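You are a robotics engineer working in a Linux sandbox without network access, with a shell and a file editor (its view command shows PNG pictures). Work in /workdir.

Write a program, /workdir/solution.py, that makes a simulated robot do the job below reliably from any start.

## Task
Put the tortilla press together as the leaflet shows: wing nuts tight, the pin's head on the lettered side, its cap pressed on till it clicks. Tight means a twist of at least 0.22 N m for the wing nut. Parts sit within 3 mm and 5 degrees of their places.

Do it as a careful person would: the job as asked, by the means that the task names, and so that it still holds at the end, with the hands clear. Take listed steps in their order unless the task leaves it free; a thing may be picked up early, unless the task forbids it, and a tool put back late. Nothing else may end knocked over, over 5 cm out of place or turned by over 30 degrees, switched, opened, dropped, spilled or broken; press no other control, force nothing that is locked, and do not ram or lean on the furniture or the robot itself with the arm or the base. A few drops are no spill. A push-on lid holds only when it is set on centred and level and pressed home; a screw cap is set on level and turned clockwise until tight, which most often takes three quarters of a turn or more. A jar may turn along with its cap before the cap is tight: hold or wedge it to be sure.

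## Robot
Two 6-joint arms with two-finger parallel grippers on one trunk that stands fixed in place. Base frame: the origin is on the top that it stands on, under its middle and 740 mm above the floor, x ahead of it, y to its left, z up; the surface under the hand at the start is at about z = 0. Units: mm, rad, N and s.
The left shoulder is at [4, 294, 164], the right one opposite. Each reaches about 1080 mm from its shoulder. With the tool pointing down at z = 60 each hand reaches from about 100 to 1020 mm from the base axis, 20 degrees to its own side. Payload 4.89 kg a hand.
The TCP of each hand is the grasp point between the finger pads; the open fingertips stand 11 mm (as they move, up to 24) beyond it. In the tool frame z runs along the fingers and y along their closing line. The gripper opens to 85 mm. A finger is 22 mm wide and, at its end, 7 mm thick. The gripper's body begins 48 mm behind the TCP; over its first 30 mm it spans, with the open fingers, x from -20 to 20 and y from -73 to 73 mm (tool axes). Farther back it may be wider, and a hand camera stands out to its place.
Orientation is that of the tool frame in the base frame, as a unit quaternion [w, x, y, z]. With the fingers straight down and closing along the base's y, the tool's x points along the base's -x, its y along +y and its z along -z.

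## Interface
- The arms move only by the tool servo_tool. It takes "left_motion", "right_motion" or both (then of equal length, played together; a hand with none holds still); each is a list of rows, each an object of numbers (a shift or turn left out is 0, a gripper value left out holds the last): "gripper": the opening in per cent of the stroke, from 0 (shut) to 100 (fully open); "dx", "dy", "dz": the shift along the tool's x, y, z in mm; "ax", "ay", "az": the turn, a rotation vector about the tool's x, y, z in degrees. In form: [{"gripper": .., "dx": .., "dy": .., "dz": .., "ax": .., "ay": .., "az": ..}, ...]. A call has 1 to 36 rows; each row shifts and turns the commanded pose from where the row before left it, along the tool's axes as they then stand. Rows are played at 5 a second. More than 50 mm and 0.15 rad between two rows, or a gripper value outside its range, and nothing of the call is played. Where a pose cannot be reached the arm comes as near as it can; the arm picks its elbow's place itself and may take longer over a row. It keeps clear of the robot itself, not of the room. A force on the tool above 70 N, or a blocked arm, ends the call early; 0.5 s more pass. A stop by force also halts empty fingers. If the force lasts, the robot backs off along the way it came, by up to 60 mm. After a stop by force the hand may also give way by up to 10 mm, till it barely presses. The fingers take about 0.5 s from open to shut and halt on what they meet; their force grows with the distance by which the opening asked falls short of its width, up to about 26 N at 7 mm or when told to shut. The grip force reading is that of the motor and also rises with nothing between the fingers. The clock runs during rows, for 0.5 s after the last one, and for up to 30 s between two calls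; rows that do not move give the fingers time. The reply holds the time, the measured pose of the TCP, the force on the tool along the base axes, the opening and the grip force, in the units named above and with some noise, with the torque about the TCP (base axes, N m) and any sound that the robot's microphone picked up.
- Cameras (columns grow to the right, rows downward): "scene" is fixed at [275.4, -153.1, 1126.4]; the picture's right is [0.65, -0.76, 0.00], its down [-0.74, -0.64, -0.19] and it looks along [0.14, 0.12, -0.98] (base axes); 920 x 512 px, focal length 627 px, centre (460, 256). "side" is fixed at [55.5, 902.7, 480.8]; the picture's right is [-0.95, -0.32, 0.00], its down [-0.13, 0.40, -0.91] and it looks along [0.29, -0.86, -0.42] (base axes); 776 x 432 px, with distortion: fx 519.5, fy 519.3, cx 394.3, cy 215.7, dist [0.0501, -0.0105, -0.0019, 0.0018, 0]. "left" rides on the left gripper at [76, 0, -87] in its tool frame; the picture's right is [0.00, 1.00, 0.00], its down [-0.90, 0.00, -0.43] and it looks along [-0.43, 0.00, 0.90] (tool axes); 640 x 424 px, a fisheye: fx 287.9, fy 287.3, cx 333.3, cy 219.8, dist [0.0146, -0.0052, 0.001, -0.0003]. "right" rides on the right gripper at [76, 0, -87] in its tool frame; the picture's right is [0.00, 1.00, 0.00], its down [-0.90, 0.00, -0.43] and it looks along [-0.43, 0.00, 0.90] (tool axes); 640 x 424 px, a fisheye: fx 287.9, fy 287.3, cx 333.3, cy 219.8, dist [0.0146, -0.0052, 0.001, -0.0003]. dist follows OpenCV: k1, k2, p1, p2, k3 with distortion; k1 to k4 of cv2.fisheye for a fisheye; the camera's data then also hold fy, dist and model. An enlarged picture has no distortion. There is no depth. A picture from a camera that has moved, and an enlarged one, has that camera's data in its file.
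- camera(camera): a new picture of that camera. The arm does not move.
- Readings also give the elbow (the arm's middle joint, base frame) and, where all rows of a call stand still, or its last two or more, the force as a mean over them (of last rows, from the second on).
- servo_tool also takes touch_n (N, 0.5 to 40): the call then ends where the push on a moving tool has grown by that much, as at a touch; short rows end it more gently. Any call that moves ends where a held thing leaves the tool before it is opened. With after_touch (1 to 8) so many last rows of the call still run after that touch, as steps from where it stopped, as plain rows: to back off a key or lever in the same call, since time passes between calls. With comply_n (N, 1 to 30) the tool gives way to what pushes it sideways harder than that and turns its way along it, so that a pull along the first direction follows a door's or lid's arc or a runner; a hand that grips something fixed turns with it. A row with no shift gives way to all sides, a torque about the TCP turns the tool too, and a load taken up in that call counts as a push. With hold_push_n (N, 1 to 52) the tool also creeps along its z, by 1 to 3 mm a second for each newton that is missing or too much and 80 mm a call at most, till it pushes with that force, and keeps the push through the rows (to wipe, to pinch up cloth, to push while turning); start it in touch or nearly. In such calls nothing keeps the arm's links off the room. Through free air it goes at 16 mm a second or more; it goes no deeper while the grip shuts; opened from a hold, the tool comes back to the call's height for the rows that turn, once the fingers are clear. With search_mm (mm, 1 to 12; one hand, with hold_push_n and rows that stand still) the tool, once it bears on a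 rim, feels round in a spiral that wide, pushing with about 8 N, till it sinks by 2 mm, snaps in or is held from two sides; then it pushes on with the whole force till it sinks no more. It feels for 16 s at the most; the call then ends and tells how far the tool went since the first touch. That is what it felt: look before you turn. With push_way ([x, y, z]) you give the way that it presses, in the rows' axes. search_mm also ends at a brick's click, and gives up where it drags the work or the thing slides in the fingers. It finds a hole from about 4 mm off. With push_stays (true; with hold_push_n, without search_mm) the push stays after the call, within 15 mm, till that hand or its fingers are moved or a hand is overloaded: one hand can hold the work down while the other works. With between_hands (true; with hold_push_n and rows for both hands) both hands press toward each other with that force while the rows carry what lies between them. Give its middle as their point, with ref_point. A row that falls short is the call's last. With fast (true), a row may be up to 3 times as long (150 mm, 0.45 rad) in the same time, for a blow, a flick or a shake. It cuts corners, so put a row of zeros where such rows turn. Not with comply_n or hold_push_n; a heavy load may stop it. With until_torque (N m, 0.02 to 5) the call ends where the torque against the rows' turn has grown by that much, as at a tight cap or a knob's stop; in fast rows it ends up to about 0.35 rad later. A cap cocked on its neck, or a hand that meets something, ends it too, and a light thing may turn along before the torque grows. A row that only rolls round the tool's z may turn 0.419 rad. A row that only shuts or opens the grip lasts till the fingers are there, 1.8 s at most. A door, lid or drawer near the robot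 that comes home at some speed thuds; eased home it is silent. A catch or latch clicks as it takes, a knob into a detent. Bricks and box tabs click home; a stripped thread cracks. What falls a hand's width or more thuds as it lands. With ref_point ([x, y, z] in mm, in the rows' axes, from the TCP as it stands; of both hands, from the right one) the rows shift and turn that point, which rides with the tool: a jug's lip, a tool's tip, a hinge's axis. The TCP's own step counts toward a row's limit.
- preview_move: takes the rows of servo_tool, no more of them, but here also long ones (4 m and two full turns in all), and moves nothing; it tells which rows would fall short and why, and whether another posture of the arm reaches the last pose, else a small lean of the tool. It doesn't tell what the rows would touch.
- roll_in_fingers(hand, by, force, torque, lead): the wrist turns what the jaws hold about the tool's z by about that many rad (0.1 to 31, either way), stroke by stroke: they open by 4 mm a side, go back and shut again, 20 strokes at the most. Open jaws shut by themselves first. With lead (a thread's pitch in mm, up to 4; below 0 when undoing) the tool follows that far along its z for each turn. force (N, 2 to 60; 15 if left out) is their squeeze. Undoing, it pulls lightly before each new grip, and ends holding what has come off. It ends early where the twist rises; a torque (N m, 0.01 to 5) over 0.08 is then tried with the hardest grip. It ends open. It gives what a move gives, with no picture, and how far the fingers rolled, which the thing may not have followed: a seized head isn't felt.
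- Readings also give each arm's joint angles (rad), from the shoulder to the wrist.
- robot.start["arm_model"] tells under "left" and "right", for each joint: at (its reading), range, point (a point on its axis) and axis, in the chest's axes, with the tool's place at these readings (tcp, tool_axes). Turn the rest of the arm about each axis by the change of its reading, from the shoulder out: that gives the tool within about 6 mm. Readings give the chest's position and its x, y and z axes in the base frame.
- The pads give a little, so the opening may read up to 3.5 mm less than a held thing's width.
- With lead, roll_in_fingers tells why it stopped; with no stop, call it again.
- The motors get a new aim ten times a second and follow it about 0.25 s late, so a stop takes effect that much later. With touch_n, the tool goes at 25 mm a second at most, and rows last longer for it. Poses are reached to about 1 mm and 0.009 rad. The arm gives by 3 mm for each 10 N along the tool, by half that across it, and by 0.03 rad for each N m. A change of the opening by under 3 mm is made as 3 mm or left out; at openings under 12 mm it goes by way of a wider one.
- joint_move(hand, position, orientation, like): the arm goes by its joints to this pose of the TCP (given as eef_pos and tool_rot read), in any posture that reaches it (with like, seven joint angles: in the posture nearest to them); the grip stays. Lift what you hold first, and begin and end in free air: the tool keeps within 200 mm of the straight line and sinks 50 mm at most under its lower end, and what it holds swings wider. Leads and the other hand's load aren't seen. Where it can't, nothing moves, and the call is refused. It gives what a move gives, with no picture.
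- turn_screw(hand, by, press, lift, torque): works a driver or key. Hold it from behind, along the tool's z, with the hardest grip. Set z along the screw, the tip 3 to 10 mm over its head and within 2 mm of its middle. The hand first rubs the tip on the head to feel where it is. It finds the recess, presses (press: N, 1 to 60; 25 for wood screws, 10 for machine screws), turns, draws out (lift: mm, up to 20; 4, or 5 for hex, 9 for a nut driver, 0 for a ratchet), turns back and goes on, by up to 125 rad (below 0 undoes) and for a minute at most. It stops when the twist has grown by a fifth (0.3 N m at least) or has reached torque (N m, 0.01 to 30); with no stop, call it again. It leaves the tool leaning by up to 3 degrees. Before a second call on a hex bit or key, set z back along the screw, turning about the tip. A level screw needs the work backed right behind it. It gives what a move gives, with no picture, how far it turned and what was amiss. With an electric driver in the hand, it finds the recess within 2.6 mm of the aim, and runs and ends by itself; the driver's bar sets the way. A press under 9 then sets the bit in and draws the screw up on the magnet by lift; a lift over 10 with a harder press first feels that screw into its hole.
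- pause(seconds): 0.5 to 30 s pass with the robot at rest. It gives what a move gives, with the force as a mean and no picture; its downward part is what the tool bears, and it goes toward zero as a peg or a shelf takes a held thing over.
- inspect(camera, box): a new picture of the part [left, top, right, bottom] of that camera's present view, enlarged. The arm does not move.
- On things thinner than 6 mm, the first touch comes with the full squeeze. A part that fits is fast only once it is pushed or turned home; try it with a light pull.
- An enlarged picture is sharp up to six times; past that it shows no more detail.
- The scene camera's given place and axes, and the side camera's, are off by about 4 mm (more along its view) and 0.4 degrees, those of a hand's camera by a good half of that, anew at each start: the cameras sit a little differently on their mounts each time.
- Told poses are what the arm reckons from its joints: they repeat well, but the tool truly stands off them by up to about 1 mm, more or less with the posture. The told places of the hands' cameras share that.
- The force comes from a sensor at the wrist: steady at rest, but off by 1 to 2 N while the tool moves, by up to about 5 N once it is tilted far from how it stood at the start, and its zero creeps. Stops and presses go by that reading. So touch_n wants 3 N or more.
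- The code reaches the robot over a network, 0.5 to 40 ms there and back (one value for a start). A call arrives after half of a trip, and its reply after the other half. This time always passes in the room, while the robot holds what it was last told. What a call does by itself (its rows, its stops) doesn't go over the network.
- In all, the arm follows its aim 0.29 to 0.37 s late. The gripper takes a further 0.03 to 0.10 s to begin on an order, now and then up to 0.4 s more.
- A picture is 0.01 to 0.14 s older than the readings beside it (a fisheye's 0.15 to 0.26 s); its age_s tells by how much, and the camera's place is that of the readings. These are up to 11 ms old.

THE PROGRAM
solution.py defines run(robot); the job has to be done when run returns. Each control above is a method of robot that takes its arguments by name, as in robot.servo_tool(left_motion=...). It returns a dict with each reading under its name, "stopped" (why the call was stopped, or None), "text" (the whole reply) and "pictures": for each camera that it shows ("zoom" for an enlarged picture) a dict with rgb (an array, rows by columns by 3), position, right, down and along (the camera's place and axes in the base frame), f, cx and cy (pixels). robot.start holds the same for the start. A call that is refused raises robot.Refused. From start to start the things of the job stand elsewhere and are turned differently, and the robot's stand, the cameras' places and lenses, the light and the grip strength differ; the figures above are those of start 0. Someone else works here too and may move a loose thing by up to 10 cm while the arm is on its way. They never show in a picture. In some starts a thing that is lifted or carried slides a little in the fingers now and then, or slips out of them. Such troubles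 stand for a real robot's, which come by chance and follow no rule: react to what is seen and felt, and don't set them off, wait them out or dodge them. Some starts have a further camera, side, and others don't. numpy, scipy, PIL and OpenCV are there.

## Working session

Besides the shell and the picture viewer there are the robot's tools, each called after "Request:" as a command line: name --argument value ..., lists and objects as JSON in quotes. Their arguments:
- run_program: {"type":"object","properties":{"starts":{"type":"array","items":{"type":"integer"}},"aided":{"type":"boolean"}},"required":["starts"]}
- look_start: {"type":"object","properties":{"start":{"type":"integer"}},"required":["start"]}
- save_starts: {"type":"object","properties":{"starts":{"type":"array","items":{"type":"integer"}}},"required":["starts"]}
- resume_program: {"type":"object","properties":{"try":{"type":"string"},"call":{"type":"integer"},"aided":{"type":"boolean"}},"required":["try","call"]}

Start 0 reads:
t: 0.0
left_eef_pos: [558.9, 50.4, 275.9]
left_tool_rot: [0.0, -0.002, 1.0, 0.0]
left_wrist_force: [0.0, 0.0, 0.0]
left_wrist_torque: [0.0, 0.0, 0.0]
left_width: 85.2
left_gripper_force: 0.1
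left_joint angles: [0.421, 0.281, 0.0, 1.429, 1.71, 1.571, 0.424]
left_elbow: [165.1, 364.9, 571.9]
right_eef_pos: [610.8, -368.0, 261.6]
right_tool_rot: [0.0, 0.0, 1.0, -0.002]
right_wrist_force: [0.0, 0.0, 0.0]
right_wrist_torque: [0.0, 0.0, 0.0]
right_width: 85.2
right_gripper_force: 0.1
right_joint angles: [-0.15, 0.126, 0.0, 1.656, 1.784, 1.574, -0.15]
right_elbow: [114.0, -421.1, 586.1]
chest position: [0.1, -0.1, 164.2]
chest axes: [[1.0, 0.0, 0.0], [0.0, 1.0, 0.0], [0.0, 0.0, 1.0]]
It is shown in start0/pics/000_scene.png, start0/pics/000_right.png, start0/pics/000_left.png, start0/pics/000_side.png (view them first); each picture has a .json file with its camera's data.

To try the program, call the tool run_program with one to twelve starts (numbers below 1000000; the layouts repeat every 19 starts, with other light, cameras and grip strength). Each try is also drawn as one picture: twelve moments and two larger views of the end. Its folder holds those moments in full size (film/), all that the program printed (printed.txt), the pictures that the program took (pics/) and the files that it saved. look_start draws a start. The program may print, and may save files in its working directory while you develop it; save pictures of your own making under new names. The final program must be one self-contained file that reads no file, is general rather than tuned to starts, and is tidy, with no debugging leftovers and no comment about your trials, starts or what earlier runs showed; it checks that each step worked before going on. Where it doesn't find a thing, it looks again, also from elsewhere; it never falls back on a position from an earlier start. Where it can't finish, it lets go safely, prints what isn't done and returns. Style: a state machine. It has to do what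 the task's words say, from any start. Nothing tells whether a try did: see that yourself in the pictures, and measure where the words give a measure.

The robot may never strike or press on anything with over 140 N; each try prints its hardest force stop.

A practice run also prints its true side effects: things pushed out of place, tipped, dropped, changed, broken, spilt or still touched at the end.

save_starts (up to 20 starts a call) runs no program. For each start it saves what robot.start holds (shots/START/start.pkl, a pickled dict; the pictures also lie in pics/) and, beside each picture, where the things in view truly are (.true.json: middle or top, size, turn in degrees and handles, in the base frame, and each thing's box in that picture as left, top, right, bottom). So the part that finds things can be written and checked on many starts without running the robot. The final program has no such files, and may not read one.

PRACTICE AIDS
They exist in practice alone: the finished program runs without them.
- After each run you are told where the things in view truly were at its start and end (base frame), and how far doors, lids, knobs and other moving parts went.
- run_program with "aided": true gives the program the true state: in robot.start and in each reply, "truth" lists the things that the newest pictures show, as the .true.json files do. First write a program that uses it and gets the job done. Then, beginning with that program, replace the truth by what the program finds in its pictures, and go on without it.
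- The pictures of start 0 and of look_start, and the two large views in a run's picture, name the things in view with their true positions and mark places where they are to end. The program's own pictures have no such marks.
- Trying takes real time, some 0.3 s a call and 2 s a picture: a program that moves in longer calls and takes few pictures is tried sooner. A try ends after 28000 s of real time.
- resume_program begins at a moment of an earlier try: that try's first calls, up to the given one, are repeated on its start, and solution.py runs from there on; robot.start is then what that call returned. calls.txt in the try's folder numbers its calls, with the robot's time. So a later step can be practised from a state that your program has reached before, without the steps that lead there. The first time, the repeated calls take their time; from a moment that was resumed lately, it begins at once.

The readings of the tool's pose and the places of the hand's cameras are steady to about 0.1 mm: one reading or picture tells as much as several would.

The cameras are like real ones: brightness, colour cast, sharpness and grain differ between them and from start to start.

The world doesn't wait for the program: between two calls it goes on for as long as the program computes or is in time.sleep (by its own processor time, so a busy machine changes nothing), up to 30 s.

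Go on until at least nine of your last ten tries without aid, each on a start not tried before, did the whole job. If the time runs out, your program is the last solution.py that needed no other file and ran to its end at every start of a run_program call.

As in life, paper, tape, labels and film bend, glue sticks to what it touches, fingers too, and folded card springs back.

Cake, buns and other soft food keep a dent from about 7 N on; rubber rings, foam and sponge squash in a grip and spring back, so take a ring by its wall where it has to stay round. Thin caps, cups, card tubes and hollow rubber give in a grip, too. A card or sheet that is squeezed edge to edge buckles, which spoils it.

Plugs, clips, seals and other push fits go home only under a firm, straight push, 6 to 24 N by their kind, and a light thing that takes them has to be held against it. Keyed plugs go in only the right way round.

```bash
cd /workdir; ls -laR . | head -50; cat start0/pics/*.json; nproc; free -g; python3 -c "import cv2, scipy, numpy; print(cv2.__version__, scipy.__version__, numpy.__version__)"
```

```text
.:
total 16
drwxr-xr-x  4 agent agent 4096 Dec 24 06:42 .
drwxr-xr-x 22 root  root  4096 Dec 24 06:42 ..
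drwxr-xr-x  2 agent agent 4096 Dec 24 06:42 pics
drwxr-xr-x  3 agent agent 4096 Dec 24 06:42 start0

./pics:
total 8
drwxr-xr-x 2 agent agent 4096 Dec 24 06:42 .
drwxr-xr-x 4 agent agent 4096 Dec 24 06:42 ..

./start0:
total 12
drwxr-xr-x 3 agent agent 4096 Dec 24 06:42 .
drwxr-xr-x 4 agent agent 4096 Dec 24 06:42 ..
drwxr-xr-x 2 agent agent 4096 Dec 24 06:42 pics

./start0/pics:
total 1844
drwxr-xr-x 2 agent agent   4096 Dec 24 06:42 .
drwxr-xr-x 3 agent agent   4096 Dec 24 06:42 ..
-rw-r--r-- 1 agent agent    267 Jan  1  1970 000_left.json
-rw-r--r-- 1 agent agent 417212 Jan  1  1970 000_left.png
-rw-r--r-- 1 agent agent    270 Jan  1  1970 000_right.json
-rw-r--r-- 1 agent agent 328146 Jan  1  1970 000_right.png
-rw-r--r-- 1 agent agent    196 Jan  1  1970 000_scene.json
-rw-r--r-- 1 agent agent 632491 Jan  1  1970 000_scene.png
-rw-r--r-- 1 agent agent    273 Jan  1  1970 000_side.json
-rw-r--r-- 1 agent agent 476010 Jan  1  1970 000_side.png
{"position": [483.8, 49.7, 363.8], "right": [-0.0039, 1.0, 0.0021], "down": [0.9025, 0.0026, 0.4308], "along": [0.4307, 0.0035, -0.9025], "f": 287.9, "cx": 333.3, "cy": 219.8, "fy": 287.3, "dist": [0.0146, -0.0052, 0.001, -0.0003], "model": "fisheye", "age_s": 0.175}{"position": [535.2, -368.2, 348.6], "right": [-0.0012, 1.0, -0.0016], "down": [0.9025, 0.0018, 0.4306], "along": [0.4306, -0.001, -0.9025], "f": 287.9, "cx": 333.3, "cy": 219.8, "fy": 287.3, "dist": [0.0146, -0.0052, 0.001, -0.0003], "model": "fisheye", "age_s": 0.187}{"position": [275.4, -153.1, 1126.4], "right": [0.6533, -0.7571, 0.0], "down": [-0.7435, -0.6417, -0.1882], "along": [0.1425, 0.1229, -0.9821], "f": 627.4, "cx": 460.0, "cy": 256.0, "age_s": 0.04}{"position": [55.5, 902.7, 480.8], "right": [-0.9479, -0.3185, 0.0], "down": [-0.1348, 0.401, -0.9061], "along":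 [0.2886, -0.8589, -0.4231], "f": 519.5, "cx": 394.3, "cy": 215.7, "fy": 519.3, "dist": [0.0501, -0.0105, -0.0019, 0.0018, 0], "model": "radial", "age_s": 0.017}2
               total        used        free      shared  buff/cache   available
Mem:               3           0           3           0           0           3
Swap:              0           0           0
4.12.0 1.16.1 2.3.5
```

View /workdir/start0/pics/000_scene.png

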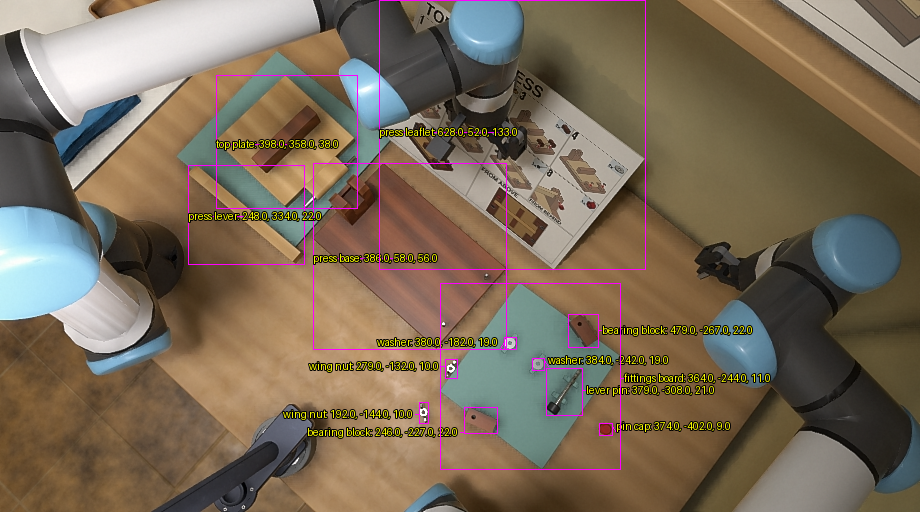

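View /workdir/start0/pics/000_right.png

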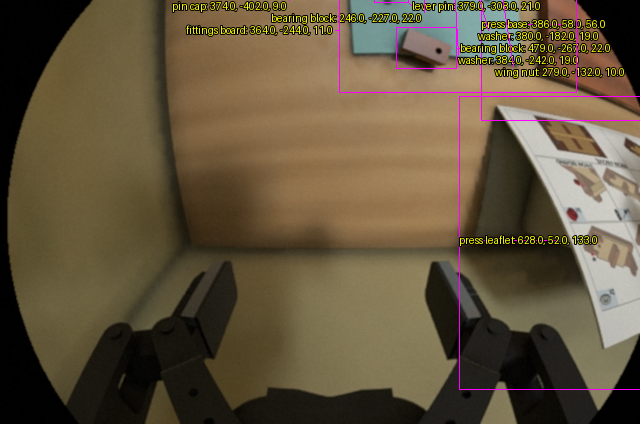

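View /workdir/start0/pics/000_left.png

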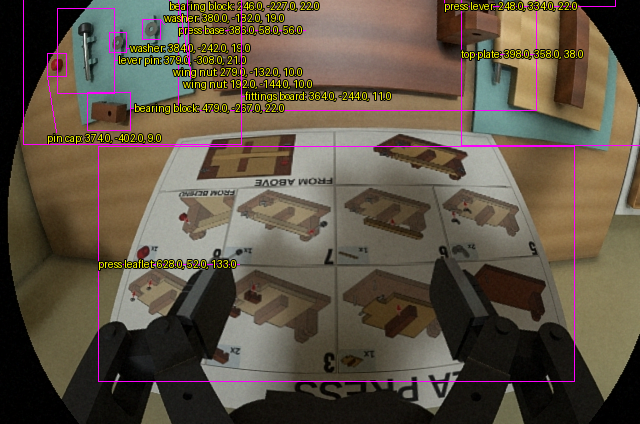

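View /workdir/start0/pics/000_side.png

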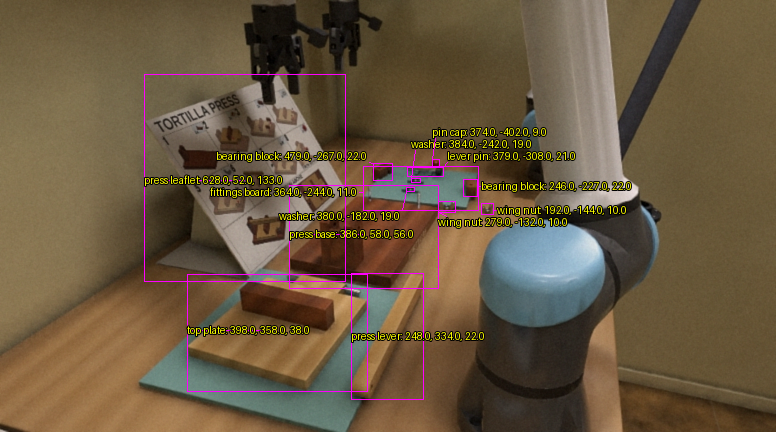

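Request:
save_starts --starts '[0,1,2,3,4,5,6,7,8,9,10,11,12,13,14,15,16,17,18]'

```text
shots/0: start.pkl, pics/000_scene.true.json, pics/000_right.true.json, pics/000_left.true.json, pics/000_side.true.json
shots/1: start.pkl, pics/000_scene.true.json, pics/000_right.true.json, pics/000_left.true.json, pics/000_side.true.json
shots/2: start.pkl, pics/000_scene.true.json, pics/000_right.true.json, pics/000_left.true.json, pics/000_side.true.json
shots/3: start.pkl, pics/000_scene.true.json, pics/000_right.true.json, pics/000_left.true.json, pics/000_side.true.json
shots/4: start.pkl, pics/000_scene.true.json, pics/000_right.true.json, pics/000_left.true.json, pics/000_side.true.json
shots/5: start.pkl, pics/000_scene.true.json, pics/000_right.true.json, pics/000_left.true.json, pics/000_side.true.json
shots/6: start.pkl, pics/000_scene.true.json, pics/000_right.true.json, pics/000_left.true.json, pics/000_side.true.json
shots/7: start.pkl, pics/000_scene.true.json, pics/000_right.true.json, pics/000_left.true.json, pics/000_side.true.json
shots/8: start.pkl, pics/000_scene.true.json, pics/000_right.true.json, pics/000_left.true.json, pics/000_side.true.json
shots/9: start.pkl, pics/000_scene.true.json, pics/000_right.true.json, pics/000_left.true.json, pics/000_side.true.json
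shots/10: start.pkl, pics/000_scene.true.json, pics/000_right.true.json, pics/000_left.true.json, pics/000_side.true.json
shots/11: start.pkl, pics/000_scene.true.json, pics/000_right.true.json, pics/000_left.true.json, pics/000_side.true.json
shots/12: start.pkl, pics/000_scene.true.json, pics/000_right.true.json, pics/000_left.true.json, pics/000_side.true.json
shots/13: start.pkl, pics/000_scene.true.json, pics/000_right.true.json, pics/000_left.true.json, pics/000_side.true.json
shots/14: start.pkl, pics/000_scene.true.json, pics/000_right.true.json, pics/000_left.true.json, pics/000_side.true.json
shots/15: start.pkl, pics/000_scene.true.json, pics/000_right.true.json, pics/000_left.true.json, pics/000_side.true.json
shots/16: start.pkl, pics/000_scene.true.json, pics/000_right.true.json, pics/000_left.true.json, pics/000_side.true.json
shots/17: start.pkl, pics/000_scene.true.json, pics/000_right.true.json, pics/000_left.true.json, pics/000_side.true.json
shots/18: start.pkl, pics/000_scene.true.json, pics/000_right.true.json, pics/000_left.true.json, pics/000_side.true.json
```

```bash
cd /workdir; ls shots/0 shots/0/pics; cat shots/0/pics/000_scene.true.json; echo; python3 -c "
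import pickle
d=pickle.load(open('shots/0/start.pkl','rb'))
for k,v in d.items():
    if k=='pictures':
        for c,p in v.items(): print(c,{a:(b if a!='rgb' else b.shape) for a,b in p.items()})
    else: print(k,':',v)
"
```

```text
shots/0:
pics
start.pkl

shots/0/pics:
000_left.json
000_left.png
000_left.true.json
000_right.json
000_right.png
000_right.true.json
000_scene.json
000_scene.png
000_scene.true.json
000_side.json
000_side.png
000_side.true.json
{"time_s": 0.0, "things": [{"name": "press base", "centre": [386.0, 58.0, 56.0], "size": [300.0, 190.0, 112.0], "yaw": -91.0, "tilt": 0, "foot_top_z": [0.0, 112.0], "box": [313, 163, 506, 349]}, {"name": "top plate", "centre": [398.0, 358.0, 38.0], "size": [219.0, 180.0, 56.0], "yaw": -93.0, "tilt": 0, "foot_top_z": [10.0, 66.0], "box": [216, 75, 357, 208]}, {"name": "press lever", "centre": [248.0, 334.0, 22.0], "size": [262.0, 22.0, 24.0], "yaw": -89.0, "tilt": 0, "foot_top_z": [10.0, 34.0], "box": [188, 165, 304, 264]}, {"name": "lever pin", "centre": [379.0, -308.0, 21.0], "size": [22.0, 22.0, 91.0], "yaw": -86.0, "tilt": 90, "foot_top_z": [10.0, 32.0], "box": [546, 368, 582, 415]}, {"name": "bearing block", "centre": [246.0, -227.0, 22.0], "size": [52.0, 24.0, 24.0], "yaw": 107.0, "tilt": 0, "foot_top_z": [10.0, 34.0], "box": [464, 407, 497, 433]}, {"name": "washer", "centre": [380.0, -182.0, 19.0], "size": [20.0, 20.0, 2.0], "yaw": 4.0, "tilt": 0, "foot_top_z": [18.0, 20.0], "box": [504, 337, 516, 349]}, {"name": "bearing block", "centre": [479.0, -267.0, 22.0], "size": [52.0, 24.0, 24.0], "yaw": 74.0, "tilt": 0, "foot_top_z": [10.0, 34.0], "box": [568, 314, 598, 347]}, {"name": "washer", "centre": [384.0, -242.0, 19.0], "size": [20.0, 20.0, 2.0], "yaw": 4.0, "tilt": 0, "foot_top_z": [18.0, 20.0], "box": [532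, 358, 544, 370]}, {"name": "pin cap", "centre": [374.0, -402.0, 9.0], "size": [20.0, 20.0, 17.0], "yaw": -112.0, "tilt": 0, "foot_top_z": [0.0, 17.0], "box": [599, 423, 612, 435]}, {"name": "wing nut", "centre": [279.0, -132.0, 10.0], "size": [36.0, 14.0, 20.0], "yaw": -170.0, "tilt": 0, "foot_top_z": [0.0, 20.0], "box": [445, 359, 457, 378]}, {"name": "wing nut", "centre": [192.0, -144.0, 10.0], "size": [36.0, 14.0, 20.0], "yaw": 58.0, "tilt": 0, "foot_top_z": [0.0, 20.0], "box": [419, 402, 428, 423]}, {"name": "press leaflet", "centre": [628.0, 52.0, 133.0], "size": [420.0, 193.0, 265.0], "yaw": -89.0, "tilt": 0, "foot_top_z": [0.0, 265.0], "box": [379, 0, 645, 269]}, {"name": "fittings board", "centre": [364.0, -244.0, 11.0], "size": [220.0, 240.0, 22.0], "yaw": -86.0, "tilt": 0, "foot_top_z": [0.0, 22.0], "box": [440, 283, 620, 469]}]}
stopped : None
text : t: 0.0
left_eef_pos: [558.9, 50.4, 275.9]
left_tool_rot: [0.0, -0.002, 1.0, 0.0]
left_wrist_force: [0.0, 0.0, 0.0]
left_wrist_torque: [0.0, 0.0, 0.0]
left_width: 85.2
left_gripper_force: 0.1
left_joint angles: [0.421, 0.281, 0.0, 1.429, 1.71, 1.571, 0.424]
left_elbow: [165.1, 364.9, 571.9]
right_eef_pos: [610.8, -368.0, 261.6]
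right_tool_rot: [0.0, 0.0, 1.0, -0.002]
right_wrist_force: [0.0, 0.0, 0.0]
right_wrist_torque: [0.0, 0.0, 0.0]
right_width: 85.2
right_gripper_force: 0.1
right_joint angles: [-0.15, 0.126, 0.0, 1.656, 1.784, 1.574, -0.15]
right_elbow: [114.0, -421.1, 586.1]
chest position: [0.1, -0.1, 164.2]
chest axes: [[1.0, 0.0, 0.0], [0.0, 1.0, 0.0], [0.0, 0.0, 1.0]]
t : 0.0
left_eef_pos : [558.9, 50.4, 275.9]
left_tool_rot : [0.0, -0.002, 1.0, 0.0]
left_wrist_force : [0.0, 0.0, 0.0]
left_wrist_torque : [0.0, 0.0, 0.0]
left_width : 85.2
left_gripper_force : 0.1
left_joint angles : [0.421, 0.281, 0.0, 1.429, 1.71, 1.571, 0.424]
left_elbow : [165.1, 364.9, 571.9]
right_eef_pos : [610.8, -368.0, 261.6]
right_tool_rot : [0.0, 0.0, 1.0, -0.002]
right_wrist_force : [0.0, 0.0, 0.0]
right_wrist_torque : [0.0, 0.0, 0.0]
right_width : 85.2
right_gripper_force : 0.1
right_joint angles : [-0.15, 0.126, 0.0, 1.656, 1.784, 1.574, -0.15]
right_elbow : [114.0, -421.1, 586.1]
chest position : [0.1, -0.1, 164.2]
chest axes : [[1.0, 0.0, 0.0], [0.0, 1.0, 0.0], [0.0, 0.0, 1.0]]
scene {'position': array([ 275.4, -153.1, 1126.4]), 'right': array([ 0.6533, -0.7571,  0.    ]), 'down': array([-0.7435, -0.6417, -0.1882]), 'along': array([ 0.1425,  0.1229, -0.9821]), 'f': 627.4, 'cx': 460.0, 'cy': 256.0, 'age_s': 0.04, 'rgb': (512, 920, 3)}
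right {'position': array([ 535.2, -368.2,  348.6]), 'right': array([-0.0012,  1.    , -0.0016]), 'down': array([0.9025, 0.0018, 0.4306]), 'along': array([ 0.4306, -0.001 , -0.9025]), 'f': 287.9, 'cx': 333.3, 'cy': 219.8, 'fy': 287.3, 'dist': array([ 0.0146, -0.0052,  0.001 , -0.0003]), 'model': 'fisheye', 'age_s': 0.187, 'rgb': (424, 640, 3)}
left {'position': array([483.8,  49.7, 363.8]), 'right': array([-0.0039,  1.    ,  0.0021]), 'down': array([0.9025, 0.0026, 0.4308]), 'along': array([ 0.4307,  0.0035, -0.9025]), 'f': 287.9, 'cx': 333.3, 'cy': 219.8, 'fy': 287.3, 'dist': array([ 0.0146, -0.0052,  0.001 , -0.0003]), 'model': 'fisheye', 'age_s': 0.175, 'rgb': (424, 640, 3)}
side {'position': array([ 55.5, 902.7, 480.8]), 'right': array([-0.9479, -0.3185,  0.    ]), 'down': array([-0.1348,  0.401 , -0.9061]), 'along': array([ 0.2886, -0.8589, -0.4231]), 'f': 519.5, 'cx': 394.3, 'cy': 215.7, 'fy': 519.3, 'dist': array([ 0.0501, -0.0105, -0.0019,  0.0018,  0.    ]), 'model': 'radial', 'age_s': 0.017, 'rgb': (432, 776, 3)}
arm_model : {'left': {'at': [0.42028, 0.28135, 0.0, 1.42908, 1.71077, 1.57149, 0.42377], 'range': [[-2.96706, 2.96706], [-1.65806, 1.95477], [0.0, 0.0], [0.03491, 2.86234], [-1.15192, 4.76475], [-2.96706, 2.96706], [-3.05433, 3.05433]], 'point': [[60.0, 420.0, 0.0], [3.7, 294.0, 0.0], [3.7, 294.0, 0.0], [164.9, 365.5, 408.3], [519.3, 207.1, 353.8], [467.5, 91.1, 353.8], [558.8, 50.4, 253.8]], 'axis': [[0.0, 0.0, -1.0], [0.408, 0.913, 0.0], [0.0, 0.0, 0.0], [0.408, 0.913, 0.0], [-0.408, -0.913, 0.0], [0.913, -0.408, 0.0004], [-0.0006, -0.0005, 1.0]], 'slides': [False, False, False, False, False, False, False], 'tcp': [558.9, 50.4, 111.8], 'tool_axes': [[-1.0, -0.0036, -0.0006], [-0.0036, 1.0, 0.0005], [0.0006, 0.0005, -1.0]]}, 'right': {'at': [-0.1494, 0.12549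, 0.0, 1.65667, 1.7832, 1.57359, -0.14992], 'range': [[-2.96706, 2.96706], [-1.65806, 1.95477], [0.0, 0.0], [0.03491, 2.86234], [-1.15192, 4.76475], [-2.96706, 2.96706], [-3.05433, 3.05433]], 'point': [[60.0, -420.0, 0.0], [80.5, -283.5, 0.0], [80.5, -283.5, 0.0], [113.6, -421.0, 421.7], [492.6, -478.0, 339.4], [511.5, -352.4, 339.4], [610.5, -367.6, 239.5]], 'axis': [[0.0, 0.0, 1.0], [0.1488, 0.9889, 0.0], [0.0, 0.0, 0.0], [0.1488, 0.9889, 0.0], [-0.1488, -0.9889, 0.0], [-0.9889, 0.1488, -0.001], [0.0006, -0.0029, -1.0]], 'slides': [False, False, False, False, False, False, False], 'tcp': [610.6, -368.0, 97.5], 'tool_axes': [[-1.0, -0.0005, -0.0006], [-0.0005, 1.0, -0.0029], [0.0006, -0.0029, -1.0]]}}
```

```bash
cd /workdir; mkdir -p my; python3 -c "
import json,glob,pickle,numpy as np,cv2
for s in range(19):
    d=pickle.load(open(f'shots/{s}/start.pkl','rb'))
    T=json.load(open(f'shots/{s}/pics/000_scene.true.json'))['things']
    print('==',s,d['left_eef_pos'],d['right_eef_pos'],list(d['pictures']),d['chest position'],d['pictures']['scene']['position'],d['pictures']['scene']['f'],d['pictures']['scene']['rgb'].shape, d['pictures']['left']['f'], d['pictures']['left'].get('model'), d['pictures']['left']['rgb'].shape)
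    print('   ','; '.join(f\"{t['name']} {[int(x) for x in t['centre']]} y{int(t['yaw'])} t{t['tilt']}\" for t in T))
ims=[cv2.imread(f'shots/{s}/pics/000_scene.png') for s in range(19)]
ims=[cv2.resize(i,(690,384)) for i in ims]+[np.zeros((384,690,3),np.uint8)]*2
cv2.imwrite('my/m1.png',np.vstack([np.hstack(ims[i:i+3]) for i in (0,3,6)]))
cv2.imwrite('my/m2.png',np.vstack([np.hstack(ims[i:i+3]) for i in (9,12,15,18)]))
"
```

```text
== 0 [558.9, 50.4, 275.9] [610.8, -368.0, 261.6] ['scene', 'right', 'left', 'side'] [0.1, -0.1, 164.2] [ 275.4 -153.1 1126.4] 627.4 (512, 920, 3) 287.9 fisheye (424, 640, 3)
    press base [386, 58, 56] y-91 t0; top plate [398, 358, 38] y-93 t0; press lever [248, 334, 22] y-89 t0; lever pin [379, -308, 21] y-86 t90; bearing block [246, -227, 22] y107 t0; washer [380, -182, 19] y4 t0; bearing block [479, -267, 22] y74 t0; washer [384, -242, 19] y4 t0; pin cap [374, -402, 9] y-112 t0; wing nut [279, -132, 10] y-170 t0; wing nut [192, -144, 10] y58 t0; press leaflet [628, 52, 133] y-89 t0; fittings board [364, -244, 11] y-86 t0
== 1 [548.6, 119.4, 258.3] [490.1, -273.3, 295.0] ['scene', 'right', 'left', 'side'] [0.1, -0.0, 164.1] [  23.6 -150.  1110. ] 703.4 (512, 920, 3) 287.9 fisheye (424, 640, 3)
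    press base [350, 34, 56] y175 t0; top plate [431, 416, 38] y-89 t0; press lever [261, 358, 22] y-78 t0; lever pin [389, -305, 21] y-90 t90; bearing block [299, -243, 22] y-25 t0; washer [398, -180, 19] y0 t0; bearing block [212, -200, 12] y147 t0; washer [398, -240, 19] y0 t0; pin cap [427, -112, 10] y-177 t89; wing nut [532, -235, 10] y102 t0; wing nut [446, -343, 20] y-179 t0; press leaflet [631, 93, 133] y-90 t0; fittings board [378, -240, 11] y-90 t0; plate board [391, 415, 5] y-89 t0
== 2 [532.5, 175.5, 299.7] [674.9, -371.5, 266.2] ['scene', 'right', 'left', 'side'] [-0.1, -0.3, 164.0] [ 486.5   67.1 1225.6] 703.4 (512, 920, 3) 287.9 fisheye (424, 640, 3)
    press base [371, 70, 56] y-95 t0; top plate [429, 396, 38] y-89 t0; press lever [215, 462, 19] y-114 t6; lever pin [383, -309, 21] y-86 t90; bearing block [431, -132, 22] y91 t0; washer [382, -184, 19] y4 t0; bearing block [541, -325, 12] y-45 t0; washer [387, -244, 19] y4 t0; pin cap [531, -263, 9] y71 t0; wing nut [236, -69, 10] y102 t0; wing nut [240, -357, 11] y6 t9; press leaflet [631, 74, 133] y-89 t0; plate board [389, 395, 5] y-89 t0; fittings board [367, -245, 11] y-86 t0
== 3 [387.9, -20.8, 354.1] [374.0, -465.7, 306.3] ['scene', 'right', 'left', 'side'] [0.3, 0.1, 163.8] [-107.8 -130.9 1109.1] 703.4 (512, 920, 3) 287.9 fisheye (424, 640, 3)
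    press base [398, -29, 56] y-90 t0; top plate [418, 307, 38] y-89 t0; press lever [253, 381, 22] y81 t0; lever pin [356, -408, 21] y-88 t90; bearing block [279, -500, 12] y110 t0; washer [361, -283, 19] y2 t0; bearing block [235, -182, 12] y9 t0; washer [363, -343, 19] y2 t0; pin cap [388, -495, 10] y-153 t90; wing nut [366, -504, 10] y-16 t0; wing nut [275, -375, 20] y-103 t0; fittings board [343, -343, 11] y-88 t0; press leaflet [618, -16, 133] y-89 t0
== 4 [474.2, 3.1, 256.5] [437.1, -431.9, 293.1] ['scene', 'right', 'left', 'side'] [0.2, 0.1, 164.0] [  -3.5  -27.4 1145.3] 703.4 (512, 920, 3) 287.9 fisheye (424, 640, 3)
    press base [321, 64, 56] y-90 t0; top plate [384, 380, 38] y-91 t0; press lever [234, 383, 22] y-91 t0; lever pin [339, -305, 21] y-90 t90; bearing block [132, -70, 12] y168 t0; washer [348, -180, 19] y0 t0; bearing block [204, -387, 12] y-14 t0; washer [348, -240, 19] y0 t0; pin cap [460, -325, 9] y-140 t0; wing nut [426, -168, 20] y-3 t0; wing nut [306, -373, 10] y12 t0; press leaflet [572, 50, 133] y-91 t0; fittings board [328, -240, 11] y-90 t0
== 5 [552.5, 95.7, 299.0] [588.7, -325.9, 322.0] ['scene', 'right', 'left', 'side'] [0.1, -0.1, 163.9] [  79.9 -184.5 1076. ] 703.4 (512, 920, 3) 287.9 fisheye (424, 640, 3)
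    press base [363, 63, 56] y-90 t0; top plate [427, 376, 38] y-89 t0; press lever [277, 374, 22] y-89 t0; lever pin [393, -314, 21] y-86 t90; bearing block [478, -368, 18] y-45 t14; washer [393, -189, 19] y4 t0; bearing block [520, -246, 12] y72 t0; washer [397, -249, 19] y4 t0; pin cap [462, -169, 19] y106 t0; wing nut [188, -71, 10] y106 t0; wing nut [237, -166, 12] y16 t23; press leaflet [626, 52, 133] y-90 t0; fittings board [377, -250, 11] y-86 t0; plate board [387, 375, 5] y-89 t0
== 6 [560.9, 14.4, 312.2] [413.8, -379.6, 311.6] ['scene', 'right', 'left', 'side'] [0.0, -0.1, 163.9] [ 377.5    9.3 1126.4] 638.6 (512, 920, 3) 287.9 fisheye (424, 640, 3)
    press base [345, -5, 56] y-85 t0; top plate [377, 337, 38] y-90 t0; press lever [228, 338, 22] y-90 t0; lever pin [342, -362, 21] y-91 t90; bearing block [261, -216, 22] y17 t0; washer [352, -237, 19] y-1 t0; bearing block [465, -393, 18] y55 t14; washer [351, -297, 19] y-1 t0; pin cap [416, -292, 19] y167 t0; wing nut [200, -168, 10] y-47 t0; wing nut [356, -423, 10] y-72 t3; press leaflet [570, 10, 133] y-91 t0; fittings board [331, -297, 11] y-91 t0
== 7 [543.9, 137.0, 292.9] [439.8, -347.7, 323.7] ['scene', 'right', 'left', 'side'] [0.1, 0.0, 164.1] [  -1.3   25.3 1143.8] 693.6 (512, 920, 3) 287.9 fisheye (424, 640, 3)
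    press base [389, 63, 56] y89 t0; top plate [444, 403, 38] y15 t0; press lever [278, 375, 22] y-90 t0; lever pin [393, -312, 21] y-90 t90; bearing block [335, -107, 12] y7 t90; washer [401, -187, 19] y0 t0; bearing block [236, -138, 12] y-131 t0; washer [401, -247, 19] y0 t0; pin cap [429, -354, 19] y-137 t0; wing nut [235, -243, 10] y7 t0; wing nut [511, -299, 14] y2 t53; press leaflet [623, 50, 133] y-90 t0; fittings board [381, -247, 11] y-90 t0; plate board [388, 375, 5] y-90 t0
== 8 [383.1, -62.6, 297.2] [441.7, -566.4, 334.8] ['scene', 'right', 'left', 'side'] [-0.1, -0.0, 164.1] [ -87.8   93.3 1158.5] 548.0 (512, 920, 3) 287.9 fisheye (424, 640, 3)
    press base [346, -47, 56] y-89 t0; top plate [358, 309, 38] y-95 t0; press lever [201, 105, 20] y-91 t4; lever pin [340, -405, 21] y-90 t90; bearing block [391, -461, 19] y107 t16; washer [348, -280, 19] y0 t0; bearing block [445, -349, 22] y-54 t0; washer [348, -340, 19] y0 t0; pin cap [169, -184, 9] y-71 t0; wing nut [145, -230, 10] y1 t0; wing nut [237, -317, 20] y-48 t0; press leaflet [573, -50, 133] y-90 t0; fittings board [328, -340, 11] y-90 t0; plate board [338, 275, 5] y-90 t0
== 9 [552.3, -99.1, 257.2] [494.3, -521.3, 320.8] ['scene', 'right', 'left', 'side'] [-0.3, -0.1, 163.9] [ -20.4 -269.1 1155.2] 664.2 (512, 920, 3) 287.9 fisheye (424, 640, 3)
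    press base [319, -56, 56] y-85 t0; top plate [389, 317, 38] y58 t0; press lever [172, 258, 19] y-114 t7; lever pin [339, -405, 21] y-90 t90; bearing block [422, -463, 19] y84 t15; washer [348, -280, 19] y0 t0; bearing block [482, -380, 12] y66 t90; washer [348, -340, 19] y0 t0; pin cap [254, -321, 19] y-105 t0; wing nut [347, -477, 6] y133 t114; wing nut [405, -354, 20] y-2 t0; press leaflet [573, -50, 133] y-90 t0; fittings board [328, -340, 11] y-90 t0
== 10 [555.9, 80.5, 351.6] [496.5, -261.2, 339.7] ['scene', 'right', 'left', 'side'] [0.0, -0.0, 164.1] [  42.3   50.8 1167.9] 695.4 (512, 920, 3) 287.9 fisheye (424, 640, 3)
    press base [364, 64, 56] y-89 t0; top plate [428, 432, 38] y98 t0; press lever [271, 382, 22] y-90 t0; lever pin [389, -305, 21] y-90 t90; bearing block [526, -288, 12] y-78 t0; washer [398, -180, 19] y0 t0; bearing block [392, -384, 12] y171 t90; washer [398, -240, 19] y0 t0; pin cap [238, -118, 9] y-36 t0; wing nut [462, -365, 10] y150 t0; wing nut [365, -166, 20] y101 t0; press leaflet [619, 59, 133] y-90 t0; fittings board [378, -240, 11] y-90 t0
== 11 [464.2, 100.7, 357.3] [424.9, -366.1, 305.8] ['scene', 'right', 'left', 'side'] [-0.1, -0.0, 163.9] [  -6.8  -40.2 1104.7] 703.4 (512, 920, 3) 287.9 fisheye (424, 640, 3)
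    press base [378, 42, 56] y-92 t0; top plate [432, 379, 38] y-90 t0; press lever [283, 378, 22] y-90 t0; lever pin [390, -305, 21] y-90 t90; bearing block [468, -182, 22] y-90 t0; washer [398, -180, 19] y0 t0; bearing block [424, -373, 18] y113 t12; washer [398, -240, 19] y0 t0; pin cap [283, -393, 9] y58 t0; wing nut [264, -343, 20] y155 t0; wing nut [190, -132, 10] y166 t0; press leaflet [629, 54, 133] y-90 t0; fittings board [378, -240, 11] y-90 t0
== 12 [387.4, -27.7, 333.4] [395.1, -398.4, 283.5] ['scene', 'right', 'left', 'side'] [-0.0, -0.1, 163.9] [ 102.6  -35.7 1158.6] 703.4 (512, 920, 3) 287.9 fisheye (424, 640, 3)
    press base [313, 5, 56] y-94 t0; top plate [367, 340, 38] y-89 t0; press lever [221, 425, 22] y-79 t0; lever pin [340, -355, 21] y-90 t90; bearing block [500, -368, 12] y-50 t0; washer [348, -230, 19] y0 t0; bearing block [437, -378, 22] y-101 t0; washer [348, -290, 19] y0 t0; pin cap [422, -324, 19] y160 t0; wing nut [218, -291, 20] y-68 t0; wing nut [377, -416, 10] y-128 t0; fittings board [328, -290, 11] y-90 t0; press leaflet [567, 17, 133] y-89 t0
== 13 [641.4, 88.3, 251.6] [429.5, -361.2, 342.3] ['scene', 'right', 'left', 'side'] [-0.1, 0.1, 163.9] [  41.7  -94.5 1079.8] 530.0 (512, 920, 3) 287.9 fisheye (424, 640, 3)
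    press base [370, 52, 56] y-94 t0; top plate [428, 388, 38] y-91 t0; press lever [278, 390, 22] y-91 t0; lever pin [377, -306, 21] y-88 t90; bearing block [512, -309, 17] y-169 t12; washer [382, -180, 19] y2 t0; bearing block [332, -379, 17] y74 t12; washer [384, -240, 19] y2 t0; pin cap [277, -245, 19] y-21 t0; wing nut [455, -369, 10] y-69 t0; wing nut [463, -169, 20] y-104 t0; press leaflet [618, 59, 133] y-91 t0; fittings board [364, -241, 11] y-88 t0
== 14 [545.9, 130.6, 337.9] [536.9, -441.4, 352.4] ['scene', 'right', 'left', 'side'] [-0.1, 0.1, 163.9] [-110.4   26.9 1133.3] 603.8 (512, 920, 3) 287.9 fisheye (424, 640, 3)
    press base [382, 62, 56] y-85 t0; top plate [423, 394, 38] y-91 t0; press lever [219, 284, 18] y-100 t11; lever pin [389, -305, 21] y-90 t90; bearing block [551, -287, 12] y-33 t0; washer [398, -180, 19] y0 t0; bearing block [283, -363, 19] y45 t15; washer [398, -240, 19] y0 t0; pin cap [206, -113, 9] y-72 t0; wing nut [216, -17, 10] y95 t0; wing nut [346, -165, 20] y-45 t0; press leaflet [614, 65, 133] y-91 t0; fittings board [378, -240, 11] y-90 t0
== 15 [538.6, 158.0, 358.9] [582.5, -479.4, 263.3] ['scene', 'right', 'left', 'side'] [0.1, -0.1, 164.0] [ -24.8  190.  1201. ] 400.2 (512, 920, 3) 287.9 fisheye (424, 640, 3)
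    press base [343, -4, 56] y-89 t0; top plate [379, 353, 38] y-89 t0; press lever [209, 417, 22] y-81 t0; lever pin [336, -359, 21] y-87 t90; bearing block [201, -25, 12] y94 t0; washer [338, -233, 19] y3 t0; bearing block [186, -283, 18] y136 t14; washer [341, -293, 19] y3 t0; pin cap [181, -99, 9] y-30 t0; wing nut [213, -372, 20] y-25 t0; wing nut [368, -417, 11] y-88 t8; press leaflet [581, 31, 133] y-89 t0; fittings board [321, -294, 11] y-87 t0
== 16 [556.9, 66.0, 358.4] [495.0, -369.6, 268.5] ['scene', 'right', 'left', 'side'] [0.1, 0.1, 164.0] [-144.   -47.8 1453.5] 703.4 (512, 920, 3) 287.9 fisheye (424, 640, 3)
    press base [378, 50, 56] y-90 t0; top plate [428, 376, 38] y-90 t0; press lever [229, 218, 12] y-89 t0; lever pin [390, -305, 21] y-90 t90; bearing block [528, -304, 12] y100 t0; washer [398, -180, 19] y0 t0; bearing block [221, -278, 12] y59 t90; washer [398, -240, 19] y0 t0; pin cap [253, -120, 13] y130 t35; wing nut [310, -404, 10] y51 t0; wing nut [224, -53, 10] y-77 t0; press leaflet [623, 50, 133] y-90 t0; fittings board [378, -240, 11] y-90 t0
== 17 [543.7, 138.9, 324.5] [470.7, -304.8, 354.2] ['scene', 'right', 'left', 'side'] [0.2, -0.1, 163.9] [ 219.9   22.9 1137.1] 703.4 (512, 920, 3) 287.9 fisheye (424, 640, 3)
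    press base [396, 52, 56] y-88 t0; top plate [418, 380, 38] y-89 t0; press lever [268, 378, 22] y-89 t0; lever pin [390, -305, 21] y-90 t90; bearing block [472, -160, 22] y-19 t0; washer [398, -180, 19] y0 t0; bearing block [485, -349, 22] y-9 t0; washer [398, -240, 19] y0 t0; pin cap [528, -266, 9] y-163 t0; wing nut [552, -209, 10] y136 t0; wing nut [342, -381, 10] y-105 t0; press leaflet [618, 58, 133] y-89 t0; fittings board [378, -240, 11] y-90 t0; plate board [378, 379, 5] y-89 t0
== 18 [561.5, 14.8, 313.4] [537.8, -367.2, 341.6] ['scene', 'right', 'left', 'side'] [-0.2, -0.0, 164.0] [  -9.9 -128.3 1130.8] 681.2 (512, 920, 3) 287.9 fisheye (424, 640, 3)
    press base [395, 61, 56] y-88 t0; top plate [429, 413, 38] y-6 t0; press lever [214, 162, 12] y-92 t0; lever pin [390, -305, 21] y-90 t90; bearing block [230, -216, 12] y91 t0; washer [398, -180, 19] y0 t0; bearing block [496, -256, 22] y14 t0; washer [398, -240, 19] y0 t0; pin cap [460, -383, 9] y177 t0; wing nut [244, -88, 10] y83 t0; wing nut [210, -152, 10] y103 t0; press leaflet [627, 56, 133] y-92 t0; fittings board [378, -240, 11] y-90 t0
```

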